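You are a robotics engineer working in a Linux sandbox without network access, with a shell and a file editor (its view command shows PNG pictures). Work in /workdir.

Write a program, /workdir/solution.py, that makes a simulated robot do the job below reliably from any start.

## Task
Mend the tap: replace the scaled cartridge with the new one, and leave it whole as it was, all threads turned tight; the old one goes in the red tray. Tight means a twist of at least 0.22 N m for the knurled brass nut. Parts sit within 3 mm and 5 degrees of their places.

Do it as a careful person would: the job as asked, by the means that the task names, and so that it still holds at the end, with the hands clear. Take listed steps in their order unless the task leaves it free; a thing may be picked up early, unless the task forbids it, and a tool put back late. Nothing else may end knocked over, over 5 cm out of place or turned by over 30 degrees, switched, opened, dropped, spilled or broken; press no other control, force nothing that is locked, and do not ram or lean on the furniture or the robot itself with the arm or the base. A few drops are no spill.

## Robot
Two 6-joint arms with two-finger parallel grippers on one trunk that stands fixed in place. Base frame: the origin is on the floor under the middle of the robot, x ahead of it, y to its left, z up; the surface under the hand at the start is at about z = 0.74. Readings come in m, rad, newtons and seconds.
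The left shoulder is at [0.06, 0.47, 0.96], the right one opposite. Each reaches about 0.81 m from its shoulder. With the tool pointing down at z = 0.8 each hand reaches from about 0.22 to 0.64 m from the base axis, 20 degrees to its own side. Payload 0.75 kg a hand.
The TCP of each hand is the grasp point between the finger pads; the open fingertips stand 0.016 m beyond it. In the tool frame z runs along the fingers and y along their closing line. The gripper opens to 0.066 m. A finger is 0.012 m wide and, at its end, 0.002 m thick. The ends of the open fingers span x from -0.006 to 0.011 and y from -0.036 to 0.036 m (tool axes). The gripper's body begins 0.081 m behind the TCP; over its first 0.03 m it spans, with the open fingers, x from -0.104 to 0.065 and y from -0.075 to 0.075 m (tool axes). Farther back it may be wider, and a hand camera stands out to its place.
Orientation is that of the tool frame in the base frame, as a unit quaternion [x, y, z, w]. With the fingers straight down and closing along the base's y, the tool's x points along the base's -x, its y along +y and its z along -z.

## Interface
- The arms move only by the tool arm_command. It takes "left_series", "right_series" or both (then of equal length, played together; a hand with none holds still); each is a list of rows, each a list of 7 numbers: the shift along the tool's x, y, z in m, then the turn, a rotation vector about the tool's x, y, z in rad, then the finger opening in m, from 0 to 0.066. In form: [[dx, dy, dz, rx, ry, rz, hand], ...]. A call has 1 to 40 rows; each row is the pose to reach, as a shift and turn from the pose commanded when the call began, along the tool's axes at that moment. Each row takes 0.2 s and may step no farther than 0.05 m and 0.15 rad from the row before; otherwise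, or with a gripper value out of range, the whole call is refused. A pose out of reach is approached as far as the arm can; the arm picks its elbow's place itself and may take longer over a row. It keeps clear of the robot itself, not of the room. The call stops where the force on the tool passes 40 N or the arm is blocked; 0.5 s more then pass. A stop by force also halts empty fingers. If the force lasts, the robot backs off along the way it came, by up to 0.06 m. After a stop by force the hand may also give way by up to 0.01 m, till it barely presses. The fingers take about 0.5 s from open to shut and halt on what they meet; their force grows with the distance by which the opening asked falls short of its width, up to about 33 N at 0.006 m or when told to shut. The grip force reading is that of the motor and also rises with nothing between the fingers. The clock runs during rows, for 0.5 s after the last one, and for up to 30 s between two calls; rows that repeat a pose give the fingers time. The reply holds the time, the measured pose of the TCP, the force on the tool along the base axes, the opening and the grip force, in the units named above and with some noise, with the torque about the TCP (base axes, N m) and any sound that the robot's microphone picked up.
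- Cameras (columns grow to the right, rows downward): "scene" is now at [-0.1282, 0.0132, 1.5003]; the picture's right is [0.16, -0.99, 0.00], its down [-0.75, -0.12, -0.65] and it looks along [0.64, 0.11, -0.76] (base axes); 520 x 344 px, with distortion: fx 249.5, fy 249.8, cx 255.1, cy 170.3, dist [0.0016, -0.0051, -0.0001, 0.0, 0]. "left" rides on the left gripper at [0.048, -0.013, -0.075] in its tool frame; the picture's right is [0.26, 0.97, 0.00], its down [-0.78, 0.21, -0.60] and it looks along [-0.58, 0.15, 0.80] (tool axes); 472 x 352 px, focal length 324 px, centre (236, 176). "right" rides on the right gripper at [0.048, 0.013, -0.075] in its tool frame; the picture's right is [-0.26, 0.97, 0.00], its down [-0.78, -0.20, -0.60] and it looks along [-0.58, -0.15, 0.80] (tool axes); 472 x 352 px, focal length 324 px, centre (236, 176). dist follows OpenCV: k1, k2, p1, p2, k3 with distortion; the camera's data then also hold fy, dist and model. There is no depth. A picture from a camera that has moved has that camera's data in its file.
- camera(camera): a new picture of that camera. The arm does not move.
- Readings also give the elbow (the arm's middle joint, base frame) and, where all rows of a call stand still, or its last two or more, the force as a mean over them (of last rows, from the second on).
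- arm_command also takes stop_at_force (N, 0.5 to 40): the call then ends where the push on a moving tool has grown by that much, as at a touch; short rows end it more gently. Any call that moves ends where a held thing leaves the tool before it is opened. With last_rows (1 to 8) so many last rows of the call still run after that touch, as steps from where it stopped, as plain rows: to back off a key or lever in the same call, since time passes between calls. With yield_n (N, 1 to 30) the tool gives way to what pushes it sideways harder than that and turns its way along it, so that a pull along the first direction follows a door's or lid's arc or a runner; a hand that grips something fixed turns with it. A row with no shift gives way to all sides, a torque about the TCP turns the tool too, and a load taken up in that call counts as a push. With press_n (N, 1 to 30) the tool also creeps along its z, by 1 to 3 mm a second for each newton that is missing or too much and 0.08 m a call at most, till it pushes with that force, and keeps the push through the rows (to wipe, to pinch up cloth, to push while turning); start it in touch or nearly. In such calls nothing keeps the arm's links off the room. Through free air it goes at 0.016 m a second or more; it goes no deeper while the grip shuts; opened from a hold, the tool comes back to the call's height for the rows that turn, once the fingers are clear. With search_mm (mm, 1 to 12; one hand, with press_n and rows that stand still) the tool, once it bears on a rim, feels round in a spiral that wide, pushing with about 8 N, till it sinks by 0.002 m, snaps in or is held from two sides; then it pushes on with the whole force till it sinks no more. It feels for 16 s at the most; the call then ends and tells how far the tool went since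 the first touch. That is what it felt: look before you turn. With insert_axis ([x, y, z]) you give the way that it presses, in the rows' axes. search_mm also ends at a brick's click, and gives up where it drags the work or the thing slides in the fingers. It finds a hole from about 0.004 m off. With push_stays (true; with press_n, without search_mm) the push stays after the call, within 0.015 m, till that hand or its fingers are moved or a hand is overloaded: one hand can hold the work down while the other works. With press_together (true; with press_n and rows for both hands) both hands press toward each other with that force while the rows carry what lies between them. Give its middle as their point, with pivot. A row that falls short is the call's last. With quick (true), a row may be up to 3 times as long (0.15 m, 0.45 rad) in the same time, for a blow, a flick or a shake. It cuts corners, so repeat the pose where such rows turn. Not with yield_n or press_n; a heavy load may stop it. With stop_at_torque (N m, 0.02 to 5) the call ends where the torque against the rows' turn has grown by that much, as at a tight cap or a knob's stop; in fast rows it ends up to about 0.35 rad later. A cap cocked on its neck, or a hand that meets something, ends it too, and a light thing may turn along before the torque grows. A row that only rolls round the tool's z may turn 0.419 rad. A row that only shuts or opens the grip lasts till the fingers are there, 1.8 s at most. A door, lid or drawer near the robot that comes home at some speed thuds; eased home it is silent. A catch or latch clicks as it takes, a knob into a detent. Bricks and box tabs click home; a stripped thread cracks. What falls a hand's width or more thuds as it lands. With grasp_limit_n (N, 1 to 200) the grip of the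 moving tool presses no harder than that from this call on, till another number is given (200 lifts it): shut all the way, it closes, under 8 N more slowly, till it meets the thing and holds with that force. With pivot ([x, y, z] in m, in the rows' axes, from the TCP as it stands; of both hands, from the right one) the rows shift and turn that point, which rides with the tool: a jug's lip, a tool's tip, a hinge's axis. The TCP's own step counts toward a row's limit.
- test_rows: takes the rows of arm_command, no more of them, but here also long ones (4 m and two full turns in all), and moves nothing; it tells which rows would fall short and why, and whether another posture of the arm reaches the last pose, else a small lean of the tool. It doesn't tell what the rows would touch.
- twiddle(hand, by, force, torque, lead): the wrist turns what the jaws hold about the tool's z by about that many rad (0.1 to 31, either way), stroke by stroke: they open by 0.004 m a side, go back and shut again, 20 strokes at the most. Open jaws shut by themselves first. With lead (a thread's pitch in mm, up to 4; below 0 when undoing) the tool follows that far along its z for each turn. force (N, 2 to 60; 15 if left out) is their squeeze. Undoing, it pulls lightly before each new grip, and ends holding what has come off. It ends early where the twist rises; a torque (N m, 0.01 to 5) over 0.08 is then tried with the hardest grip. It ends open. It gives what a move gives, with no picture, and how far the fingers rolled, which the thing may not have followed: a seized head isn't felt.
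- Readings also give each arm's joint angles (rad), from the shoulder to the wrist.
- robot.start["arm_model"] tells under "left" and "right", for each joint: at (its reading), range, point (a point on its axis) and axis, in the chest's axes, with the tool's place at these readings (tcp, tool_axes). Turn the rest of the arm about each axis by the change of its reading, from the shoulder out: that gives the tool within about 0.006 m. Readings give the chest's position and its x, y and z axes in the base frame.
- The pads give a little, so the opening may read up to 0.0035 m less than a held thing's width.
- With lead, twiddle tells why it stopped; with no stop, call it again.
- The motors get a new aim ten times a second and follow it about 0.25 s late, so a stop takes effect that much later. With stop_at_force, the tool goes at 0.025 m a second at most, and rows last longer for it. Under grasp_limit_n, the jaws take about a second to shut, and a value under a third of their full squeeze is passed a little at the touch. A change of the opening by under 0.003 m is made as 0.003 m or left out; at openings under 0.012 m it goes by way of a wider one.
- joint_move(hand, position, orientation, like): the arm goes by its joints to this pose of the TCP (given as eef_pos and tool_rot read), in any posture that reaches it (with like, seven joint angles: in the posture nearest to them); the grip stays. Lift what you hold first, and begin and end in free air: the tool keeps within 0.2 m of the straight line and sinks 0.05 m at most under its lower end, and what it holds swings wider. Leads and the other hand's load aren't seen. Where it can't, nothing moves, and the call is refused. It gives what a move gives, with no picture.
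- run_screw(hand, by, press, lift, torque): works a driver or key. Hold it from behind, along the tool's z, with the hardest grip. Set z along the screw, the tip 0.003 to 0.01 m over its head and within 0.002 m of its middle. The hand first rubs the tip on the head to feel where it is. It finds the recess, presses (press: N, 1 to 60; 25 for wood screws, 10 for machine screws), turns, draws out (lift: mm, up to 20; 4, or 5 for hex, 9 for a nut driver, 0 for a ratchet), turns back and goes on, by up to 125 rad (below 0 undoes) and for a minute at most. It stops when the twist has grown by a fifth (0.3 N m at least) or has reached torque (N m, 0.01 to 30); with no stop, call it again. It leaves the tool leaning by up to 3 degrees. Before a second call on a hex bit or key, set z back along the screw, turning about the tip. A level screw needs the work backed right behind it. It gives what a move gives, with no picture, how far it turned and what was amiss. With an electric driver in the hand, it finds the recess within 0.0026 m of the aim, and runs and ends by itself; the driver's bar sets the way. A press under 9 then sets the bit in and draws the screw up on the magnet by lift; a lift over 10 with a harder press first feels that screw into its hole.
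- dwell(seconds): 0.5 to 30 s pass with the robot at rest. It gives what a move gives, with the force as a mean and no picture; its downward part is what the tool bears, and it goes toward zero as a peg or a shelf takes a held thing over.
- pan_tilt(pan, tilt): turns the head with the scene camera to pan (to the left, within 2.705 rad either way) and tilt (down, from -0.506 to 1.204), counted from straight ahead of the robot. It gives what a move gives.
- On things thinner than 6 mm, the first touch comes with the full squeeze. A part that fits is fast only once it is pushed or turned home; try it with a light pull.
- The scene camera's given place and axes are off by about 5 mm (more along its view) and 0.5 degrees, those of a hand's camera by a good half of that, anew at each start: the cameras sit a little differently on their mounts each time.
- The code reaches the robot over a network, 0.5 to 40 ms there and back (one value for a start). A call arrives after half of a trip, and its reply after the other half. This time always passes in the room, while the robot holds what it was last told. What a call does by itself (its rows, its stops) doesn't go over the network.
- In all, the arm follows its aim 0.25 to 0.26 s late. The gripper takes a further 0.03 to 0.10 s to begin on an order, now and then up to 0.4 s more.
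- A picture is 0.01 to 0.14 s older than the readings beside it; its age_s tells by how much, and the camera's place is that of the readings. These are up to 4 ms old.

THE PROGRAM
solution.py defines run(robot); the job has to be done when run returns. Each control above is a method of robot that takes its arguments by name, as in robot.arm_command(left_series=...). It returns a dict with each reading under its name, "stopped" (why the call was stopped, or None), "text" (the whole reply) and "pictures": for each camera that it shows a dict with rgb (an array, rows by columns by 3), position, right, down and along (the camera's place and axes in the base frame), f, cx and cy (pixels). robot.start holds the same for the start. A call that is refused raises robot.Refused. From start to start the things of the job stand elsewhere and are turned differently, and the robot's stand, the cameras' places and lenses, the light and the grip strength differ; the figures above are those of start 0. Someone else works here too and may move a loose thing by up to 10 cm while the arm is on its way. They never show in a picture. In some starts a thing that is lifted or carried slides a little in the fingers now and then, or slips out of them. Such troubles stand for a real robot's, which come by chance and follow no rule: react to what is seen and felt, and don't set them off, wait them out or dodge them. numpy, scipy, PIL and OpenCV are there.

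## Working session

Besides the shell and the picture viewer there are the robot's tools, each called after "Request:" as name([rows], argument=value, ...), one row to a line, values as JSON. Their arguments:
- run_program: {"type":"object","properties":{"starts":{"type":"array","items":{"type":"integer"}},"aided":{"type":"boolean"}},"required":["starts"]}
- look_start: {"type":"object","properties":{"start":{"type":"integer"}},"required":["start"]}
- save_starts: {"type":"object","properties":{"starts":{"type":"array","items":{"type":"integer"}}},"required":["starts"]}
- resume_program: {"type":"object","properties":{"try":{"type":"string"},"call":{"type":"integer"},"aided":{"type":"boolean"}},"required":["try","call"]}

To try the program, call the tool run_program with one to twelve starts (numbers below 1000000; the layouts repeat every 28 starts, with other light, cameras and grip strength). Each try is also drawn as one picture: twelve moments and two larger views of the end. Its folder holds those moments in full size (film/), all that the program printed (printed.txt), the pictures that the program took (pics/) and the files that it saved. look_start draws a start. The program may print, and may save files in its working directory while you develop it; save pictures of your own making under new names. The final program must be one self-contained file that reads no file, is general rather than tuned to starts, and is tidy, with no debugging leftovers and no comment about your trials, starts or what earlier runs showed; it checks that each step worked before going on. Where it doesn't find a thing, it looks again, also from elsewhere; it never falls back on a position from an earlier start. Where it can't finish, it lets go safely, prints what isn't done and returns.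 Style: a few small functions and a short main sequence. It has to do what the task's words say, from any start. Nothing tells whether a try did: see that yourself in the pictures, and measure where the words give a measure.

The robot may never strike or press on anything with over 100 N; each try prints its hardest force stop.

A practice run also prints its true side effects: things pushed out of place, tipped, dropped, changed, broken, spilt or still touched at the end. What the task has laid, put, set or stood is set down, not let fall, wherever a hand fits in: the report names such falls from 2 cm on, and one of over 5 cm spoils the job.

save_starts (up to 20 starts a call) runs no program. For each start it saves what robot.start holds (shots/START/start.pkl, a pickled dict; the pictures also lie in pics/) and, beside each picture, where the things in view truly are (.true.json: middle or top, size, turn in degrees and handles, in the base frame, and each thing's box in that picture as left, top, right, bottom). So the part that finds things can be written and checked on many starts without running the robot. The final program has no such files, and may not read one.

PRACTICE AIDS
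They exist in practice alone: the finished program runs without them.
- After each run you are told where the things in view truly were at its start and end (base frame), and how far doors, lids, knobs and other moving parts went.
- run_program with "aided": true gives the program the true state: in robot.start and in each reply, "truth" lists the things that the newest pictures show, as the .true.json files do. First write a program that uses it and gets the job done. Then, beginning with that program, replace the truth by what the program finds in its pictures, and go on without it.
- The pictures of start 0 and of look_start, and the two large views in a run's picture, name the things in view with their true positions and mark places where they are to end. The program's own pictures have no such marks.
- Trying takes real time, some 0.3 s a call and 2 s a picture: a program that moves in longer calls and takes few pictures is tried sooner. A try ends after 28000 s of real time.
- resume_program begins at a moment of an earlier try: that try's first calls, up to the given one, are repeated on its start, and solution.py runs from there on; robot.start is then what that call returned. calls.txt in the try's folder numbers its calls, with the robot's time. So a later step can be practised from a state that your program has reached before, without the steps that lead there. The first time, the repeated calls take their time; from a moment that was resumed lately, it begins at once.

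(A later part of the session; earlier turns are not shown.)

```bash
cd /workdir && ls && wc -l src/* && cat src/a_geom.py src/b_arm.py
```

```text
V.pkl
arm1.py
dev1.py
dev2.py
dev3.py
dev4.py
dev5.py
dev6.py
dev7.py
devlib.py
devlog.py
ed.py
exp1.py
exp2.py
exp3.py
exp4.py
exp5.py
exp6.py
final.py
fit1.pkl
fit2.pkl
kin.py
lib0.py
lifts.py
mk.py
mont.py
old_b_arm.py
p1.py
p2.py
p3.py
p4.py
p5.py
p6.py
pics
runs
scenes.pkl
scenes.py
shots
show.py
solution.py
src
src_c4
src_old
start0
stops.py
t1.py
t10.py
t11.py
t12.py
t13.py
t14.py
t2.py
t20.py
t21.py
t22.py
t3.py
t30.py
t31.py
t32.py
t33.py
t34.py
t35.py
t36.py
t37.py
t38.py
t39.py
t4.py
t40.py
t41.py
t42.py
t43.py
t5.py
t6.py
t7.py
t8.py
t9.py
tab.py
tab2.py
v
  106 src/a_geom.py
  233 src/b_arm.py
  105 src/c_view.py
  214 src/d_parts.py
  144 src/e_calib.py
  255 src/f_bench.py
  418 src/g_skills.py
 1475 total
import contextlib
import copy
import functools

import cv2
import numpy as np
from scipy.ndimage import distance_transform_edt, map_coordinates
from scipy.optimize import least_squares
from scipy.spatial.transform import Rotation

# ---------------------------------------------------------------- geometry

DOWN = np.diag([-1.0, 1.0, -1.0])
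UP = np.array([0.0, 0.0, 1.0])


class Failed(Exception):
    """A step did not work and cannot be put right."""


class Lost(Exception):
    """A part is not where it was thought to be, on the table or in the fingers."""


def rot(v):
    return cv2.Rodrigues(np.asarray(v, float))[0]


def rotvec(R):
    return Rotation.from_matrix(R).as_rotvec()


def turn(angle):
    return rot(angle * UP)


def pitch(angle):
    return rot([0, angle, 0])


def pose(p=(0, 0, 0), R=np.eye(3)):
    T = np.eye(4)
    T[:3, :3], T[:3, 3] = R, p
    return T


def inv(T):
    return pose(-T[:3, :3].T @ T[:3, 3], T[:3, :3].T)


def apply(T, points):
    return np.asarray(points) @ T[:3, :3].T + T[:3, 3]


def shifted(T, d):
    return pose(T[:3, 3] + d, T[:3, :3])


def backed(T, distance):
    """A hand pose drawn back along its fingers."""
    return shifted(T, -distance * T[:3, 2])


def raised(T, z):
    return shifted(T, max(0, z - T[2, 3]) * UP)


def on_tap(T):
    return norm(T[:2, 3]) < 0.015


def tipped(T):
    """0 for a part that stands, 1 if it lies on its side and 2 if it is upside down."""
    return int(T[2, 2] < 0.7) + int(T[2, 2] < -0.7)


def upright(T):
    return pose(T[:3, 3], turn(bearing(T[:3, 0])))


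def gap(A, B):
    """The shift and the turn that lead from pose A to pose B."""
    return np.r_[B[:3, 3] - A[:3, 3], rotvec(B[:3, :3] @ A[:3, :3].T)]


def wrap(angle):
    return (angle + np.pi) % (2 * np.pi) - np.pi


def bearing(v):
    return np.arctan2(v[1], v[0])


def norm(v):
    return np.linalg.norm(v, axis=-1)


def hand_rot(yaw, lean=0.0):
    """Fingers down, closing line level; the camera looks towards yaw and the tips lean that way."""
    return turn(yaw) @ pitch(-lean) @ DOWN


def hand_yaw(T):
    return bearing(T[:3, 1]) - np.pi / 2


# ---------------------------------------------------------------- arms

JOINTS = [0, 1, 3, 4, 5, 6]
OPEN = 0.066
UPPER, CRANK, FORE, WRIST = 0.30588, 0.1974, 0.3, 0.19975    # link lengths; the upper arm's bend
REACH = 0.594                                                # shoulder to wrist, with the elbow still bent
SAFE, HOVER = 0.195, 0.16                                    # heights of the TCP: to cross the table, just over the tap


def opening(width):
    return min(OPEN, width + 0.019)


class Arm:
    """One arm. Poses are true TCP poses in the tap's frame, once calibrate() has fitted the model."""

    def __init__(self, robot, side):
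        self.robot, self.side = robot, side
        model = robot.start['arm_model'][side]
        self.sense = np.array([1, 1, 1, 1, 1, 1] if side == 'right' else [-1, 1, 1, -1, 1, -1])
        self.root = np.array(robot.start['chest position']) + model['point'][1]
        self.offsets, self.base = np.zeros(6), np.eye(4)
        self.grip, self.way, self.gain = OPEN, np.ones(6), np.ones(3)
        self.part = self.hold = self.held_width = None
        self.calibrated = self.astray = False
        self.read(robot.start)
        self.aim = self.q
        self.mount = self.given_mount = inv(self.forward(self.q)) @ camera_pose(robot.start['pictures'][side])

    def forward(self, q):
        """TCP pose in the base frame."""
        R = turn(q[0]) @ pitch(q[1] + q[2])
        wrist = self.root + UPPER * turn(q[0]) @ pitch(q[1] + CRANK) @ UP + FORE * R @ UP
        R = R @ turn(q[3]) @ pitch(q[4]) @ turn(q[5])
        return pose(wrist + WRIST * R @ UP, R)

    def inverse(self, T):
        """Joints for a TCP pose in the base frame; beyond reach the arm points at it."""
        wrist = T[:3, 3] - WRIST * T[:3, 2] - self.root
        bend = np.arccos(np.clip((wrist @ wrist - UPPER ** 2 - FORE ** 2) / (2 * UPPER * FORE), -0.9, 0.985))
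        upper = np.arctan2(norm(wrist[:2]), wrist[2]) - np.arctan2(FORE * np.sin(bend), UPPER + FORE * np.cos(bend))
        M = (turn(bearing(wrist)) @ pitch(upper + bend)).T @ T[:3, :3]
        return np.array([bearing(wrist), upper - CRANK, bend + CRANK,
                         bearing(M[:, 2]), np.arccos(M[2, 2]), np.arctan2(M[2, 1], -M[2, 0])])

    def jacobian(self, q):
        T = self.forward(q)
        return np.transpose([gap(T, self.forward(q + 1e-5 * e)) / 1e-5 for e in np.eye(6)])

    def fuse(self, q, T, weight=(8, 8, 8, 1, 1, 1)):
        """The joint readings, refined by a pose reading."""
        weight = np.array(weight)
        J = self.jacobian(q) * weight[:, None]
        return q + np.linalg.solve(J.T @ J + 0.5 * np.eye(6), J.T @ (weight * gap(self.forward(q), T)))

    def true_pose(self, q):
        return self.base @ self.forward(q + self.offsets)

    def joints_for(self, goal):
        return self.inverse(inv(self.base) @ goal) - self.offsets

    @property
    def pose(self):
        return self.true_pose(self.q)

    @property
    def shoulder(self):
        return apply(self.base, self.root)

    def distance(self, position):
        return norm((position - self.shoulder)[..., :2])

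    def roll_of(self, T):
        """How far the hand is turned from the plane of the arm."""
        return wrap(hand_yaw(T) - bearing(T[:3, 3] - self.shoulder))

    def stretch(self, T):
        return norm(T[:3, 3] - WRIST * T[:3, 2] - self.shoulder)

    def reaches(self, T):
        """Whether the arm can take the pose with its joints well within their ranges and its wrist bent."""
        if not 0.2 < self.stretch(T) < REACH:
            return False
        roll, (swing, bend, spin) = self.roll_of(T), self.joints_for(T)[3:]
        return abs(swing) < 1.9 and 0.35 < bend < 2.1 and max(abs(roll), abs(spin)) < 2.9 and abs(spin + roll) < 2

    def leant(self, T, pivot=None):
        """The pose, leant back about the TCP or a given point until it is near enough."""
        pivot = T[:3, 3] if pivot is None else pivot
        across = np.cross(pivot - self.shoulder, UP)
        for lean in np.arange(0, 1, 0.01):
            option = pose(pivot, rot(lean * across / norm(across))) @ shifted(T, -pivot)
            if self.stretch(option) < REACH:
                return option
        return T

    def read(self, reply):
        self.reply = reply
        value = lambda name: np.array(reply[f'{self.side}_{name}'])
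        reading = pose(value('eef_pos'), Rotation.from_quat(value('tool_rot')).as_matrix())
        self.q = self.fuse(value('joint angles')[JOINTS] * self.sense, reading)
        self.width = float(value('grip_width'))
        self.force = self.base[:3, :3] @ value('contact_force')
        self.torque = self.base[:3, :3] @ value('ft_torque')

    def heard(self, sound):
        return any(sound in line for line in self.reply['text'].splitlines() if 'heard' in line)

    def command(self, rows, **options):
        """One call to the robot. False if it was stopped; the robot then aims at where the hand is."""
        self.read(self.robot.arm_command(**{self.side + '_series': rows}, **options))
        if self.reply['stopped']:
            self.aim, self.astray = self.q, True
        if self.part and self.width < self.held_width - 0.004:
            raise Lost
        return not self.reply['stopped']

    def lag(self, q, way):
        """By how much the aim must lead each joint to turn it one way (1, -1) or neither (0), under the arm's weight."""
        out = norm((self.forward(q)[:3, 3] - self.root)[:2]) - 0.55
        ahead = [0.0025, -0.005 - 0.025 * out, -0.004, 0.0025, 0.0045, 0.0033]
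        back = [-0.0025, -0.050 - 0.084 * out, -0.014, -0.0025, -0.0035, -0.0033]
        return (np.add(ahead, back) + way * np.subtract(ahead, back)) / 2

    def send(self, aims, **options):
        """Play joint aims, one per row."""
        steps = [inv(self.forward(self.aim)) @ self.forward(aim) for aim in aims]
        self.aim = aims[-1]
        return self.command([[*T[:3, 3].tolist(), *rotvec(T[:3, :3]).tolist(), self.grip] for T in steps], **options)

    def play(self, aims, rest=1, **options):
        """Play joint aims, with rows put in where a step would be too long."""
        rows = [self.aim]
        for aim in aims:
            step = gap(self.forward(rows[-1]), self.forward(aim))
            n = int(max(norm(step[:3]) / 0.043, norm(step[3:]) / 0.135)) + 1
            rows += list(np.linspace(rows[-1], aim, n + 1)[1:])
        rows = rows[1:] + rows[-1:] * rest
        return all(self.send(rows[k:k + 40], **options) for k in range(0, len(rows), 40))

    def follow(self, path, **options):
        """Go through true poses, one per row, with the joints' friction made up for."""
        q, aims = self.q, []
        for goal in path:
            step = self.joints_for(goal) - q
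            self.way = np.where(np.abs(step) > 0.0007, np.sign(step), self.way)
            q = q + step
            aims.append(q + self.lag(q, self.way))
        return self.play(aims, **options)

    def hold_still(self, depth=0.0):
        """Stay in place with no joint straining against its friction, or bear down as if to sink by some depth."""
        self.way = np.sign(depth) * np.array([0, 1, 1, 0, 0, 0])
        q = self.joints_for(shifted(self.pose, -depth * UP))
        self.play([q + self.lag(q, self.way)], rest=0)

    def line(self, start, goal, step):
        """Poses on the straight way, with the wrist rolling within its range."""
        spin = wrap(bearing(goal[:3, 3] - self.shoulder) - bearing(start[:3, 3] - self.shoulder))
        spin += self.roll_of(goal) - self.roll_of(start)
        tilt = rotvec(goal[:3, :3] @ (turn(spin) @ start[:3, :3]).T)
        way = goal[:3, 3] - start[:3, 3]
        n = int(max(norm(way) / step, np.hypot(spin, norm(tilt)) / 0.125)) + 1
        return [pose(start[:3, 3] + way * t, rot(tilt * t) @ turn(spin * t) @ start[:3, :3])
                for t in np.arange(1, n + 1) / n]

    def go(self, *goals, step=0.025, **options):
        path = [self.pose]
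        for goal in goals:
            path += self.line(path[-1], goal, step)
        return self.follow(path[1:], **options)

    def travel(self, goal):
        """Go up to the safe height, across, and down to the goal."""
        up, over = (self.leant(raised(T, SAFE)) for T in (self.pose, goal))
        if self.astray:
            self.go(up)
            self.sync()
        self.go(up, up, over, over, goal)

    def hover(self, T):
        self.travel(self.leant(raised(T, SAFE)))

    def circle(self, T, radius):
        """Go round a pose and end at it; this frees a part that binds or is caught on a rim."""
        self.follow([shifted(T, turn(k * np.pi / 5) @ [radius, 0, 0]) for k in range(11)] + [T])

    def roll(self, angle, step, **options):
        """Turn the hand about its own axis, clockwise as seen from above."""
        angles = np.linspace(0, angle, int(abs(angle) / step) + 2).tolist()
        for k in range(1, len(angles), 39):
            rows = [[0, 0, 0, 0, 0, a - angles[k - 1], self.grip] for a in angles[k:k + 39]]
            self.aim = self.aim + np.r_[np.zeros(5), rows[-1][5]]
            if not self.command(rows + rows[-1:], **options):
                return False
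        return True

    def set_grip(self, width):
        if width != self.grip:
            self.grip = width
            self.send([self.aim] * 3)

    def let_go(self):
        """Stop pushing, and open the fingers."""
        self.part = None
        self.hold_still()
        self.set_grip(self.grip or opening(self.width))
        if self.astray:
            self.sync()

    def jump(self, aim):
        """A free move by the joints; it also tells us exactly what the aim is."""
        self.aim, self.astray, T = aim, False, self.forward(aim)
        self.read(self.robot.joint_move(hand=self.side, position=T[:3, 3].tolist(),
                                        orientation=Rotation.from_matrix(T[:3, :3]).as_quat().tolist(),
                                        like=np.insert(aim * self.sense, 2, 0).tolist()))

    def sync(self):
        """Aim at where the hand is, after the robot has moved the aim by itself."""
        self.jump(self.q + self.lag(self.q, 0))

    @property
    def rest(self):
        """A pose clear of the work and of the scene camera's view."""
        return self.base @ pose([0.26, 0.93 * self.root[1], 1.07], DOWN)

    def look(self):
        view = View(self.robot.camera(camera=self.side)['pictures'][self.side], self.gain)
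        view.q = self.fuse(self.q, view.pose @ inv(self.given_mount), (30, 30, 30, 10, 10, 10))
        view.pose = self.true_pose(view.q) @ self.mount
        return view
```

```bash
cd /workdir && cat src/f_bench.py
```

```text
# ---------------------------------------------------------------- the table: what stands where, and where there is room

CELL, HALF = 0.004, 0.48
GRID = level_grid((0, 0), HALF, CELL, 0)
BODY = [(0, 0, 0.027, 0.08)]                                                      # posts: x, y, radius, height
SPOUT = [(x, 0, 0.015, 0.063) for x in np.linspace(-0.03, -0.089, 6)]
PLINTH = [(0, y, 0.062, BOARD[2]) for y in (-0.025, 0.025)]
TRAY_RADIUS, TRAY_FLOOR, TRAY_RIM = 0.078, 0.004, 0.025


def closed(mask, size):
    """A mask with the gaps filled that are narrower than size."""
    return distance_transform_edt(distance_transform_edt(~mask) * CELL <= size / 2) * CELL > size / 2


def bare(rgb):
    return closed(is_mat(cv2.GaussianBlur(rgb, (0, 0), 0.7)), 0.01)


def cells(layer, points):
    """The values of a layer over GRID at some points."""
    index = np.clip(np.round((points[..., :2] + HALF) / CELL).astype(int), 0, len(GRID) - 1)
    return layer[index[..., 0], index[..., 1]]


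def blobs(mask):
    """The cells of each patch in a mask over GRID, the largest first."""
    count, labels = cv2.connectedComponents(mask.astype(np.uint8))
    return sorted((GRID[labels == k] for k in range(1, count)), key=len, reverse=True)


def part_posts(part, T):
    """Upright cylinders that cover the part at pose T."""
    if tipped(T):
        return np.array([[*apply(T, part.middle)[:2], 0.045, 0.055]])
    if part.name == 'lever':
        posts = [(0, 0, 0.024, 0.025)] + [(x, 0, 0.012, 0.025) for x in np.linspace(-0.03, -0.082, 4)]
    else:
        posts = [(0, 0, part.radius + 0.002, min(part.height, 0.048)), (0, 0, 0.006, part.height)]
    return np.array([(*apply(T, [x, y, 0])[:2], r, T[2, 3] + z) for x, y, r, z in posts])


def hand_points(width):
    """Points on the fingers and on the underside of the gripper, in the tool's frame."""
    sections = ((0.016, 0.011, 0.003), (0, 0.015, 0.011), (-0.025, 0.024, 0.026), (-0.05, 0.03, 0.04))
    fingers = [(x, side * (opening(width) / 2 + y), z) for z, front, thick in sections
               for x in (-0.006, front) for y in (0, thick) for side in (-1, 1)]
    body = [(x, y, -0.081) for x in np.linspace(-0.104, 0.065, 8) for y in np.linspace(-0.075, 0.075, 7)]
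    return np.array(fingers + body)


def beside(points, posts):
    """How far each point lies to the side of the nearest post."""
    return (norm(points[:, None, :2] - posts[:, :2]) - posts[:, 2]).min(1)


def clearance(points, posts):
    sideways = norm(points[:, None, :2] - posts[:, :2]) - posts[:, 2]
    return np.maximum(sideways, points[:, None, 2] - posts[:, 3]).min()


class Bench:
    """The arms, the parts and the table, in the tap's frame: its origin is on the table under the tap's axis."""

    def __init__(self, robot):
        self.robot, self.parts = robot, make_parts()
        self.arms = [Arm(robot, side) for side in ('left', 'right')]
        self.frame, self.gain = np.eye(4), np.ones(3)
        self.parts[-1].pose, self.parts[-1].known = pose([-0.1, 0, 0]), False

    def picture(self, pan=0.0, tilt=0.95):
        if norm(np.array(self.robot.dwell(seconds=0.5)['head pan, tilt']) - (pan, tilt)) > 0.03:
            self.robot.pan_tilt(pan=pan, tilt=tilt)
            self.robot.dwell(seconds=1)
        view = View(self.robot.camera(camera='scene')['pictures']['scene'], self.gain)
        view.pose = self.frame @ view.pose
        return view

    def set_up(self):
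        """Find the tap, take the nearer arm for it, and map the table."""
        for arm in self.arms:
            arm.jump(arm.joints_for(arm.rest))
        self.gain = white_balance(self.picture(), level_grid((0.42, 0), 0.16, 0.008, TABLE))
        for pan in (0, 0.3, -0.3):
            view = self.picture(pan)
            tap = find_board(view)
            if tap is not None:
                break
        else:
            raise Failed('the tap is not to be seen')
        for arm in self.arms:
            arm.base = inv(tap)
        self.main, self.helper = sorted(self.arms, key=lambda arm: norm(arm.shoulder[:2]))
        self.arm = self.main
        calibrate(self.main, self.parts[0])
        self.helper.base = self.main.base
        self.frame = pose(R=self.arm.base[:3, :3]) @ pose(-tap[:3, 3])
        view.pose = self.frame @ view.pose
        self.map_table(view)

    def map_table(self, view):
        """Take the mat's extent and the leaflet from a picture with no arm in the way."""
        rgb = view.colours(view.project(GRID))
        warm, _, bright = hues(rgb)
        mat = bare(rgb)
        paper = closed(~mat & (bright > 105) & (warm < 0.4) & (GRID[..., 0] > 0.03), 0.04)
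        depth = distance_transform_edt(~closed(~paper, 0.07))[::5, ::5] * CELL
        inside = (depth > 0) & (depth < 0.13)
        self.leaflet = np.c_[GRID[::5, ::5][inside, :2], np.full(inside.sum(), 0.015), 2 * depth[inside] + 0.01]
        outline = cv2.convexHull(cv2.findNonZero(np.uint8(~closed(~mat, 0.06))))
        self.table = cv2.fillConvexPoly(np.zeros(mat.shape, np.uint8), outline, 1) > 0
        self.survey(view)

    def take_arm(self, arm):
        """Let one arm work, with the other out of its way."""
        if arm is not self.arm:
            self.arm.travel(self.arm.rest)
            self.arm = arm
        if not arm.calibrated:
            calibrate(arm, self.parts[0])
        return arm

    def survey(self, view=None):
        """Bring the free room, the tray and the place of a loose new cartridge up to date."""
        view, new = view or self.picture(), self.parts[-1]
        self.room = distance_transform_edt(bare(view.colours(view.project(GRID))) & self.table) * CELL
        rgb = view.colours(view.project(GRID + 0.02 * UP))
        red = blobs(is_red(rgb) & self.table)
        self.tray = None
        if red and len(red[0]) * CELL ** 2 > 0.005:
            self.tray = np.r_[cv2.minAreaRect(red[0][:, :2].astype(np.float32))[0], TRAY_FLOOR]
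        blue = blobs(is_blue(rgb) & self.table & (np.abs(GRID[..., 1]) < 0.37))
        if blue and not (new.known and on_tap(new.pose)) and self.arm.part is not new:
            if not new.known or norm(blue[0].mean(0) - new.pose[:3, 3]) > 0.025:
                new.pose, new.known = pose(blue[0].mean(0)), False
        self.robot.note('survey', self.room < 0.001, self.tray, new.pose)  # DEV

    def find_tray(self):
        for pan in (0, 0.3, -0.3):
            self.survey(self.picture(pan))
            if self.tray is not None:
                return
        raise Failed('the red tray is not to be seen')

    def arm_for(self, position):
        """The main arm, unless the place is far from it and nearer to the other one."""
        main, helper = (arm.distance(position) for arm in (self.main, self.helper))
        return self.helper if main > max(0.61, helper) and norm(position[:2]) > 0.03 else self.main

    def in_tray(self, points):
        return self.tray is not None and norm(points[..., :2] - self.tray[:2]) < 0.045

    def others(self, but):
        return np.vstack([BODY, self.leaflet, *[part_posts(part, part.pose) for part in self.parts if part is not but]])

    def posts(self, but):
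        """Upright cylinders that cover all that a hand could run into on its way to a part."""
        tray = [] if self.tray is None or self.in_tray(but.pose[:3, 3]) else [(*self.tray[:2], TRAY_RADIUS, TRAY_RIM)]
        return np.vstack([SPOUT + PLINTH + tray, self.others(but)])

    def places(self, part, middle):
        """Points on the mat, the board or the tray's floor where a part could be, around a given one."""
        places = GRID[self.table & (norm(GRID[..., :2] - middle[:2]) < 0.16)]
        places[:, 2] = BOARD[2] * (np.abs(places) < BOARD).all(1) + TRAY_FLOOR * self.in_tray(places)
        return places[beside(places, self.others(part)) > 0.01]


def facing(arm, part, place, grasp, side=0.0, quarters=0):
    """The held part's pose at a place, tipped by some quarter turns, with the hand pointing away from its shoulder."""
    lean = np.arctan2(-grasp[2, 0], -grasp[2, 2]) + quarters * np.pi / 2
    return part.resting(place, hand_rot(bearing(place - arm.shoulder) + side, lean) @ grasp[:3, :3].T)


def grasps(part, start, most_lean):
    """Hand poses in the part's frame that hold it, each with a cost. Those that can raise a fallen part cost least."""
    if tipped(start):
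        for lean in (0.9, -0.65, 0, 0.4):
            for yaw in bearing(start[:3, 2]) + np.arange(0, 6.2, np.pi if tipped(start) == 1 else np.pi / 8):
                R = hand_rot(yaw, lean)
                grasp = inv(start) @ pose(apply(start, part.middle) - 0.008 * R[:, 2], R)
                yield grasp, 2.0 * (np.arccos(-grasp[2, 2]) > tipped(start) * np.pi / 2 - 0.6) + 0.2 * abs(lean)
        return
    yaws = {'lever': [0, 0.5, -0.5, np.pi, 2.64, -2.64]}.get(part.name, np.arange(16) * np.pi / 8)
    for lean in np.arange(0, most_lean, 0.05):
        for yaw in yaws[::4] if 'cartridge' in part.name else yaws:
            R = hand_rot(yaw, lean)
            yield pose((part.grip + 0.005 * np.sin(lean)) * UP - 0.006 * R[:, 2], R), 2 * lean + 0.1 * (yaw != 0)


def effort(arm, T):
    """How awkward a hand pose is; infinite if it, or the way up from it, is out of reach."""
    if not arm.reaches(T) or not arm.reaches(raised(T, HOVER)):
        return np.inf
    return 0.02 * arm.roll_of(T) ** 2 + 20 * max(0, arm.stretch(T) - 0.575)


def most_lean(part, start, goal):
    """Parts go on and off the tap with the hand nearly upright; elsewhere it may lean to reach them."""
    if on_tap(start) or goal is not None and on_tap(goal):
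        return 0.46 if 'cartridge' in part.name else 0.26
    return 0.91 if 'cartridge' in part.name else 0.41


def plan_grasp(bench, part, start, goal=None, keyed=True, limit=np.inf):
    """The best arm and grasp to take the part from start to goal, and its pose there. None if there are none."""
    posts, hand, best = bench.posts(part), hand_points(part.span(start)), (limit, None)
    at_tap = on_tap(start) or goal is not None and on_tap(goal)
    for arm in [bench.main] if at_tap else [bench.main, bench.helper]:
        for grasp, cost in grasps(part, start, most_lean(part, start, goal)):
            cost += 1.1 * (arm is bench.helper)
            if cost < best[0] and (cost := cost + effort(arm, start @ grasp)) < best[0]:
                room = clearance(apply(start @ grasp, hand), posts)
                cost += 60 * max(0, 0.012 - room) if room > 0.001 else np.inf
                ends = [goal] if keyed or goal is None else [goal, facing(arm, part, goal[:3, 3], grasp)]
                for k, end in enumerate(ends):
                    total = cost + 0.15 * k + (0 if end is None else effort(arm, end @ grasp))
                    best = min(best, (total, (arm, grasp, end)), key=lambda option: option[0])
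    return best[1]


def free_spots(bench, arm, margin):
    """Poses on the bare mat for the held part, as nearly upright as the grasp allows.

    Those come first that are near the tap, roomy, easy to reach and well away from the table's edge.
    """
    part, grasp, posts = arm.part, inv(arm.hold), bench.posts(arm.part)
    lean = np.arctan2(-grasp[2, 0], -grasp[2, 2])
    quarters = next(k for k in (0, 1, -1, 2, -2) if -0.75 < lean + k * np.pi / 2 < 1.02)
    places, hand = GRID[::3, ::3].reshape(-1, 3), hand_points(arm.width)
    room, out = np.minimum(cells(bench.room, places), beside(places, posts)), arm.distance(places)
    shared = np.maximum(*[other.distance(places) for other in bench.arms]) < 0.63
    cost = norm(places) - 4 * np.minimum(room, 0.065) + 2 * np.maximum(0, np.abs(out - 0.44) - 0.08) + 0.05 * shared
    cost -= part.height / part.radius * np.minimum(cells(distance_transform_edt(bench.table), places) * CELL, 0.13)
    for k in np.argsort(cost):
        for side in (0, 0.6, -0.6, 1.3, -1.3, 2.1, -2.1) if room[k] > part.radius + 0.008 and 0.27 < out[k] < 0.75 else ():
            spot = facing(arm, part, places[k], grasp, side, quarters)
            if effort(arm, spot @ grasp) < np.inf:
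                points, own = apply(spot @ grasp, hand), part_posts(part, spot)
                if ((cells(bench.room, own) - own[:, 2]).min() > 0.6 * margin
                        and cells(bench.room, points[points[:, 2] < 0.06]).min(initial=1) > 0.2 * margin
                        and min(clearance(points, posts), beside(own, posts).min() - part.radius) > margin):
                    yield spot


def plan_spot(bench, arm, wishes):
    """The handiest free spot that meets one of the wishes, taken in their order, or else any."""
    for wish in (*wishes, lambda spot: True):
        for margin in (0.025, 0.012):
            for spot in free_spots(bench, arm, margin):
                if plan_grasp(bench, arm.part, spot, limit=1) if tipped(spot) else wish(spot):
                    return spot
    raise Failed(f'there is no room on the table for the {arm.part.name}')
```

```bash
cd /workdir && cat src/g_skills.py
```

```text
# ---------------------------------------------------------------- finding, taking and placing a part

STAND_OFF = 0.045                                          # the hand looks at a part from this far back
CLEAR = 0.48                                               # score of a part that is clearly seen
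TRIM = np.repeat([0.012, 0.06], 3)


def see(arm, part):
    """Correct the pose of a standing part by a picture from where the hand is. False if it is not there."""
    view = arm.look()
    fits = [fit_part(view, part, part.pose, spread) for spread in (STANDING, TILTED)]
    T, score = fits[int(fits[1][1] > fits[0][1] + 0.04)]
    arm.robot.seen('see', arm, part, view, part.pose, T, score)  # DEV
    if score > CLEAR:
        part.pose = T
    return score > CLEAR


def see_in_hand(arm):
    """Correct the pose of the part in the fingers by a picture; it may have slid or swung. False if it is not seen."""
    view, hand, part = arm.look(), arm.pose, arm.part
    frame = pose(hand[:3, 3] + 0.006 * hand[:3, 2], hand_rot(hand_yaw(hand)))
    fits = [fit_part(view, part, hand @ arm.hold, IN_HAND * share, frame) for share in (0.15, 1, 2.5)]
    if max(score for _, score in fits) < CLEAR:
        swings = np.outer(np.r_[-5:0, 1:6], [0, 0, 0, 0, 0.33, 0]) + [0, 0, 0.006, 0, 0, 0]
        fits += [fit_part(view, part, T, IN_HAND * 1.8, frame) for T in nudged(hand @ arm.hold, frame, swings)]
    T, score = fits[np.argmax([score - 0.05 * min(k, 3) for k, (_, score) in enumerate(fits)])]
    arm.robot.seen(f'hand {[round(float(f[1]), 2) for f in fits]}', arm, part, view, hand @ arm.hold, T, score)  # DEV
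    if score > 0.8 * CLEAR:
        arm.hold = inv(hand) @ T
    return score > 0.8 * CLEAR


def search(bench, part, target):
    """Look for a part near a place and on the tap, from several sides; one that is not plain must show from three."""
    arm = bench.take_arm(bench.arm_for(target))
    arm.set_grip(OPEN)
    views, guesses = [], []
    for side in (0, 2.0, -2.0, 1.0, -1.0):
        T = view_pose(arm, target + 0.02 * UP, bearing(target - arm.shoulder) + side, 0.28)
        if arm.reaches(T) and clearance(apply(T, hand_points(OPEN)), bench.posts(part)) > 0.015:
            arm.travel(T)
            views.append(arm.look())
            T, score, sure = scan(views[-1], part, bench.places(part, target))
            arm.robot.seen(f'scan {sure}', arm, part, views[-1], part.pose, T, score)  # DEV
            if score > CLEAR + 0.2 and sure and not tipped(T):
                part.pose, part.known = T, True
                return
            if score > CLEAR and sure:
                guesses += [T] + [T @ pose(2 * part.middle, pitch(np.pi))] * bool(tipped(T))
    T, score = max((agreed(views, part, T) for T in guesses), key=lambda fit: fit[1], default=(None, 0))
    print('agreed', score, T)  # DEV
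    if score > CLEAR + 0.04:
        part.pose, part.known = T, True


def locate(bench, part):
    """Make sure that the part's pose is known: look where it was last, and then farther afield."""
    if not part.known:
        bench.survey()
    last = part.pose[:3, 3] * [1, 1, 0]
    for target in last + [(0, 0, 0), (0, 0.17, 0), (0, -0.17, 0), (0.14, 0, 0), (-0.12, 0, 0), (0, 0.32, 0), (0, -0.32, 0)]:
        if not part.known and cells(bench.table, target):
            search(bench, part, target)
    if not part.known:
        raise Failed(f'the {part.name} is not to be found')


def slide(arm, T, heights):
    """Step the hand through heights above pose T, trimming the aim so that no load pushes it off that line.

    After each step it yields the height asked for and the height reached.
    """
    trim = np.zeros(6)
    for height in heights:
        arm.follow([pose(T[:3, 3] + height * UP + trim[:3], rot(trim[3:]) @ T[:3, :3])])
        error = gap(arm.pose, T)
        trim = np.clip(trim + 0.5 * error * [1, 1, 0, 1, 1, 1], -TRIM, TRIM)
        st(arm, f'  slide {height * 1000:.0f} trim{(trim[:2] * 1000).round(1)}', T)  # DEV
        yield height, -error[2]


def shut_on(arm, part, T):
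    """Bring the open fingers to pose T and shut them on the part."""
    steps = slide(arm, T, [0] * 4)
    while norm(gap(arm.pose, T)[:3] * [1, 1, 0.5]) > 0.0014 and next(steps, None):
        pass
    arm.hold_still()
    arm.set_grip(0)
    st(arm, 'shut')  # DEV
    if abs(arm.width - part.span(part.pose)) > 0.003:
        raise Lost
    arm.part, arm.hold, arm.held_width = part, inv(arm.pose) @ part.pose, arm.width
    arm.hold[1, 3] = 0


def take(arm, part, grasp):
    """Go down on the part, looking on the way, and shut the fingers on it."""
    def target():
        if not see(arm, part):
            raise Lost
        return part.gripped() @ grasp

    arm.set_grip(opening(part.span(part.pose)))
    arm.travel(arm.leant(backed(part.gripped() @ grasp, STAND_OFF)))
    T = target()
    arm.go(arm.leant(shifted(T, 0.022 * UP)), step=0.008)
    if any(reached > asked + 0.009 for asked, reached in slide(arm, T, (0.014, 0.006, 0))):
        raise Lost
    T = target()
    shut_on(arm, part, T)
    return T


def clear_spout(arm):
    """Slide a part that stands close by the spout out from under it."""
    middle = apply(arm.pose @ arm.hold, arm.part.middle)
    away = (middle - [np.clip(middle[0], SPOUT[-1][0], 0), 0, 0]) * [1, 1, 0]
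    lack = SPOUT[-1][2] + arm.part.radius + 0.014 - norm(away)
    if lack > 0 and middle[2] < 0.05:
        arm.go(shifted(arm.pose, away / norm(away) * lack + 0.002 * UP), step=0.004)


def lift(arm):
    """Draw the part straight up. As long as it binds, circle the hand under a slowly growing pull."""
    start, height, lead = arm.pose, 0, 0.009
    for _ in range(16):
        T = shifted(start, (height + lead) * UP)
        arm.circle(T, 0.008) if lead > 0.01 else arm.follow([T])
        gain = arm.pose[2, 3] - start[2, 3] - height
        st(arm, f'  slide {(height + lead) * 1000:.0f} lift', start)  # DEV
        height, lead = height + gain, min(lead + 0.004 * (gain < 0.003), 0.029)
        if height > (0.026 if start[2, 3] > 0.08 else 0.012):
            arm.go(raised(shifted(start, height * UP), HOVER), step=0.008)
            return
    raise Lost


def lower(arm, goal, force):
    """Lower the held part onto a pose till it snaps in or bears with this force; how far above it it stays."""
    T = goal @ inv(arm.hold)
    before = arm.pose[2, 3] - T[2, 3]
    heights = np.r_[np.arange(before - 0.008, 0.016, -0.008), np.arange(min(before - 0.003, 0.013), -0.035, -0.003)]
    for asked, reached in slide(arm, T, heights):
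        if (arm.heard('snap') or arm.reply['stopped'] or reached - asked > 0.0014 * force + 0.006
                or arm.force[2] > force + 6 * (before - reached > 0.001)):
            break
        before = reached
    return reached


def leave(arm, part):
    """Open the fingers, draw back and look. False if the part is not where it was let go."""
    arm.let_go()
    arm.go(arm.leant(backed(arm.pose, STAND_OFF)), step=0.012)
    part.known = see(arm, part)
    arm.hover(arm.pose)
    return part.known


def set_down(arm, goal):
    """Put the held part on the table or in the tray. False if it is still held."""
    part = arm.part
    arm.hover(goal @ inv(arm.hold))
    hold, seen = arm.hold, see_in_hand(arm)
    T = goal @ inv(arm.hold)
    if norm(gap(hold, arm.hold)[3:]) > 0.25 or not arm.reaches(T):
        return False
    arm.go(shifted(T, (0.022 if seen else 0.06) * UP), step=0.015)
    if lower(arm, goal, 8) > 0.009 and seen:
        lift(arm)
        return False
    part.pose = shifted(goal, gap(T, arm.pose)[:3])
    leave(arm, part)
    return True


def put_aside(bench, *wishes):
    for _ in range(3):
        bench.survey()
        if set_down(bench.arm, plan_spot(bench, bench.arm, wishes)):
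            return
    raise Failed(f'the {bench.arm.part.name} cannot be set down')


def pick_up(bench, part, goal=None, keyed=True):
    """Lift the part with a grasp that also serves at the goal if there is one; returns the pose to put it in."""
    plan = plan_grasp(bench, part, part.gripped(), goal, keyed) or plan_grasp(bench, part, part.gripped())
    if plan is None:
        raise Failed(f'the {part.name} is out of reach')
    arm, grasp, end = plan
    take(bench.take_arm(arm), part, grasp)
    clear_spout(arm)
    lift(arm)
    return end


def find(bench, part):
    """Make sure that the part's pose is known; if it has fallen over, raise it by quarter turns."""
    locate(bench, part)
    if tipped(part.pose):
        pick_up(bench, part)
        put_aside(bench)
        part.known = False
        raise Lost


# ---------------------------------------------------------------- the steps of the job

def put_at_hand(bench, part):
    """Stand the held part where the main arm can take it to the tap, or at least reach it."""
    near = lambda spot, distance: bench.main.distance(spot[:3, 3]) < distance
    put_aside(bench, lambda spot: near(spot, 0.56) and plan_grasp(bench, part, spot, part.seat, part.keyed),
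              lambda spot: near(spot, 0.64))


def take_off(bench, part):
    """Lift a part off the tap and stand it on the mat."""
    find(bench, part)
    if on_tap(part.pose):
        pick_up(bench, part)
        put_at_hand(bench, part)
    return part.known and not on_tap(part.pose)


def in_tray(bench, part):
    bench.find_tray()
    return part.known and bench.in_tray(apply(part.pose, part.middle))


def discard(bench, part):
    """Stand the old cartridge in the red tray."""
    def target():
        inward = (bench.arm.shoulder - bench.tray) * [1, 1, 0]
        return bench.tray + inward / norm(inward) * np.clip(norm(inward) - 0.68, 0, 0.012)

    locate(bench, part)
    if in_tray(bench, part):
        return True
    find(bench, part)
    pick_up(bench, part, pose(target()), False)
    arm = bench.arm
    for _ in range(3):
        goal = facing(arm, part, target(), inv(arm.hold))
        if effort(arm, goal @ inv(arm.hold)) < np.inf:
            arm.hover(goal @ inv(arm.hold))
            bench.find_tray()
            if norm(target() - goal[:3, 3]) < 0.012 and set_down(arm, goal):
                return in_tray(bench, part)
    onward = lambda limit: lambda spot: plan_grasp(bench, part, spot, pose(target()), False, limit)
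    put_aside(bench, onward(1.5), onward(np.inf))
    return False


def check_tray(bench, part):
    """With the hands clear, see that the old cartridge still stands in the tray."""
    bench.arm.travel(bench.arm.rest)
    view = bench.picture()
    part.known &= part.colour(view.colours(view.project(apply(part.pose, part.top)))).mean() > 0.4
    print('check tray', part.colour(view.colours(view.project(apply(part.pose, part.top)))).mean())  # DEV
    return discard(bench, part)


def insert(arm, part, end):
    """Push the held part home on the tap. False if it does not go in."""
    arm.hover(end @ inv(arm.hold))
    if not see_in_hand(arm):
        return False
    T = end @ inv(arm.hold)
    if effort(arm, T) == np.inf or T[2, 2] > -0.96:
        return False
    arm.go(raised(T, HOVER + 0.012), raised(T, HOVER + 0.003), step=0.008)
    for radius in (0.003, 0.005):
        above = lower(arm, end, 10)
        if above < 0.0025:
            break
        arm.circle(shifted(T, (above - 0.004) * UP), radius)
        st(arm, 'wiggle', T)  # DEV
    if arm.heard('snap') or lower(arm, end, part.push if above < 0.025 else 10) < 0.005:
        return True
    lift(arm)
    return False


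def put_on(bench, part):
    """Put a part in its place on the tap; the nut is only laid on its thread."""
    find(bench, part)
    end = pick_up(bench, part, shifted(part.seat, part.travel * UP), part.keyed)
    if end is None or not insert(bench.arm, part, end):
        put_at_hand(bench, part)
        return False
    part.pose = end
    return leave(bench.arm, part) and seated(part, part.travel)


def seated(part, height=0.0):
    return part.pose[2, 2] > np.cos(0.06) and norm(part.pose[:3, 3] - part.seat[:3, 3] - height * UP) < 0.003


STROKE = 2.6                                               # the wrist rolls this far to either side


def grip_nut(arm, nut, side):
    """Take the nut with the hand upright and the wrist at one end of its stroke."""
    nut.pose = pose(nut.pose[2, 3] * UP)
    T = nut.pose @ pose((nut.grip + 0.006) * UP, hand_rot(bearing(-arm.shoulder) + side * STROKE))
    return take(arm, nut, inv(nut.pose) @ arm.leant(T, apply(nut.pose, nut.grip * UP)))


def grip_again(arm, nut, T):
    arm.let_go()
    arm.roll(arm.joints_for(T)[5] - arm.aim[5], 0.3)
    shut_on(arm, nut, T)


def unscrew(bench, nut):
    """Turn the nut until a light pull lifts it."""
    find(bench, nut)
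    if not on_tap(nut.pose):
        return True
    arm = bench.take_arm(bench.main)
    T = grip_nut(arm, nut, -1)
    for stroke in range(8):
        arm.roll(-0.3, 0.05)
        st(arm, 'break')  # DEV
        arm.roll(0.3 - 2 * STROKE, 0.2)
        st(arm, 'stroke')  # DEV
        if stroke >= 3:
            held = arm.pose
            arm.go(shifted(held, 0.012 * UP), step=0.004)
            st(arm, 'pull', held)  # DEV
            free = arm.pose[2, 3] - held[2, 3] > 0.006
            arm.go(shifted(held, -0.002 * UP), step=0.004)
            st(arm, 'back', held)  # DEV
            if free:
                nut.pose = shifted(nut.seat, nut.travel * UP)
                return leave(arm, nut)
        grip_again(arm, nut, T)
    raise Failed('the nut does not come off')


def tighten(bench, nut):
    """Screw the nut down, pressing lightly, and tighten it in small steps."""
    find(bench, nut)
    if not on_tap(nut.pose):
        persist(bench, put_on, nut)
    arm = bench.take_arm(bench.main)
    T = grip_nut(arm, nut, 1)
    for stroke in range(8):
        arm.hold_still(0.004)
        st(arm, 'press', T)  # DEV
        free = arm.roll(2 * STROKE, 0.1 if stroke < 2 else 0.06, stop_at_torque=0.22)
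        st(arm, 'stroke', T)  # DEV
        if not free:
            break
        grip_again(arm, nut, shifted(T, -0.001 * min(stroke + 1, 4) * UP))
    for _ in range(20):
        arm.roll(0.012, 0.1)
        st(arm, 'tight', T)  # DEV
        if arm.torque[2] > 0.42:
            break
    twist = arm.torque[2]
    nut.pose = nut.seat
    if leave(arm, nut) and seated(nut):
        return twist > 0.3
    persist(bench, unscrew, nut)
    persist(bench, put_on, nut)
    return False


def persist(bench, step, part):
    """Do a step until it has checked out, looking for the part anew whenever it is lost."""
    for _ in range(8):
        print('STEP', step.__name__, part.name)  # DEV
        try:
            if step(bench, part):
                return
        except Lost:
            arm = bench.arm
            st(arm, 'LOST')  # DEV
            bench.robot.cp(f'lost{bench.robot.n}', bench)  # DEV
            if arm.part:
                part.pose = upright(arm.pose @ arm.hold)
            part.known = False
            arm.let_go()
            arm.hover(arm.pose)
    raise Failed('it went wrong each time')


def steps_of(bench):
    lever, shroud, nut, old, new = bench.parts
    return [(take_off, lever), (take_off, shroud), (unscrew, nut), (take_off, nut), (discard, old),
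            (put_on, new), (put_on, nut), (tighten, nut), (put_on, shroud), (put_on, lever), (check_tray, old)]


def withdraw(bench):
    """Put back whatever is still held where it came from, and move the hand clear."""
    arm = bench.arm
    with contextlib.suppress(Lost):
        if arm.part and arm.pose[2, 3] > HOVER - 0.01:
            arm.hover(arm.part.pose @ inv(arm.hold))
            lower(arm, arm.part.pose, 10)
    arm.let_go()
    arm.travel(arm.rest)


def run(robot):
    bench = Bench(robot)
    steps = steps_of(bench)
    try:
        bench.set_up()
        while steps:
            persist(bench, *steps[0])
            steps.pop(0)
        print('The tap is mended and the old cartridge is in the tray.')
    except (Failed, robot.Refused) as trouble:
        print(f'Stopped: {trouble}. Not done:', ', '.join(f'{step.__name__}({part.name})' for step, part in steps))
        withdraw(bench)
```

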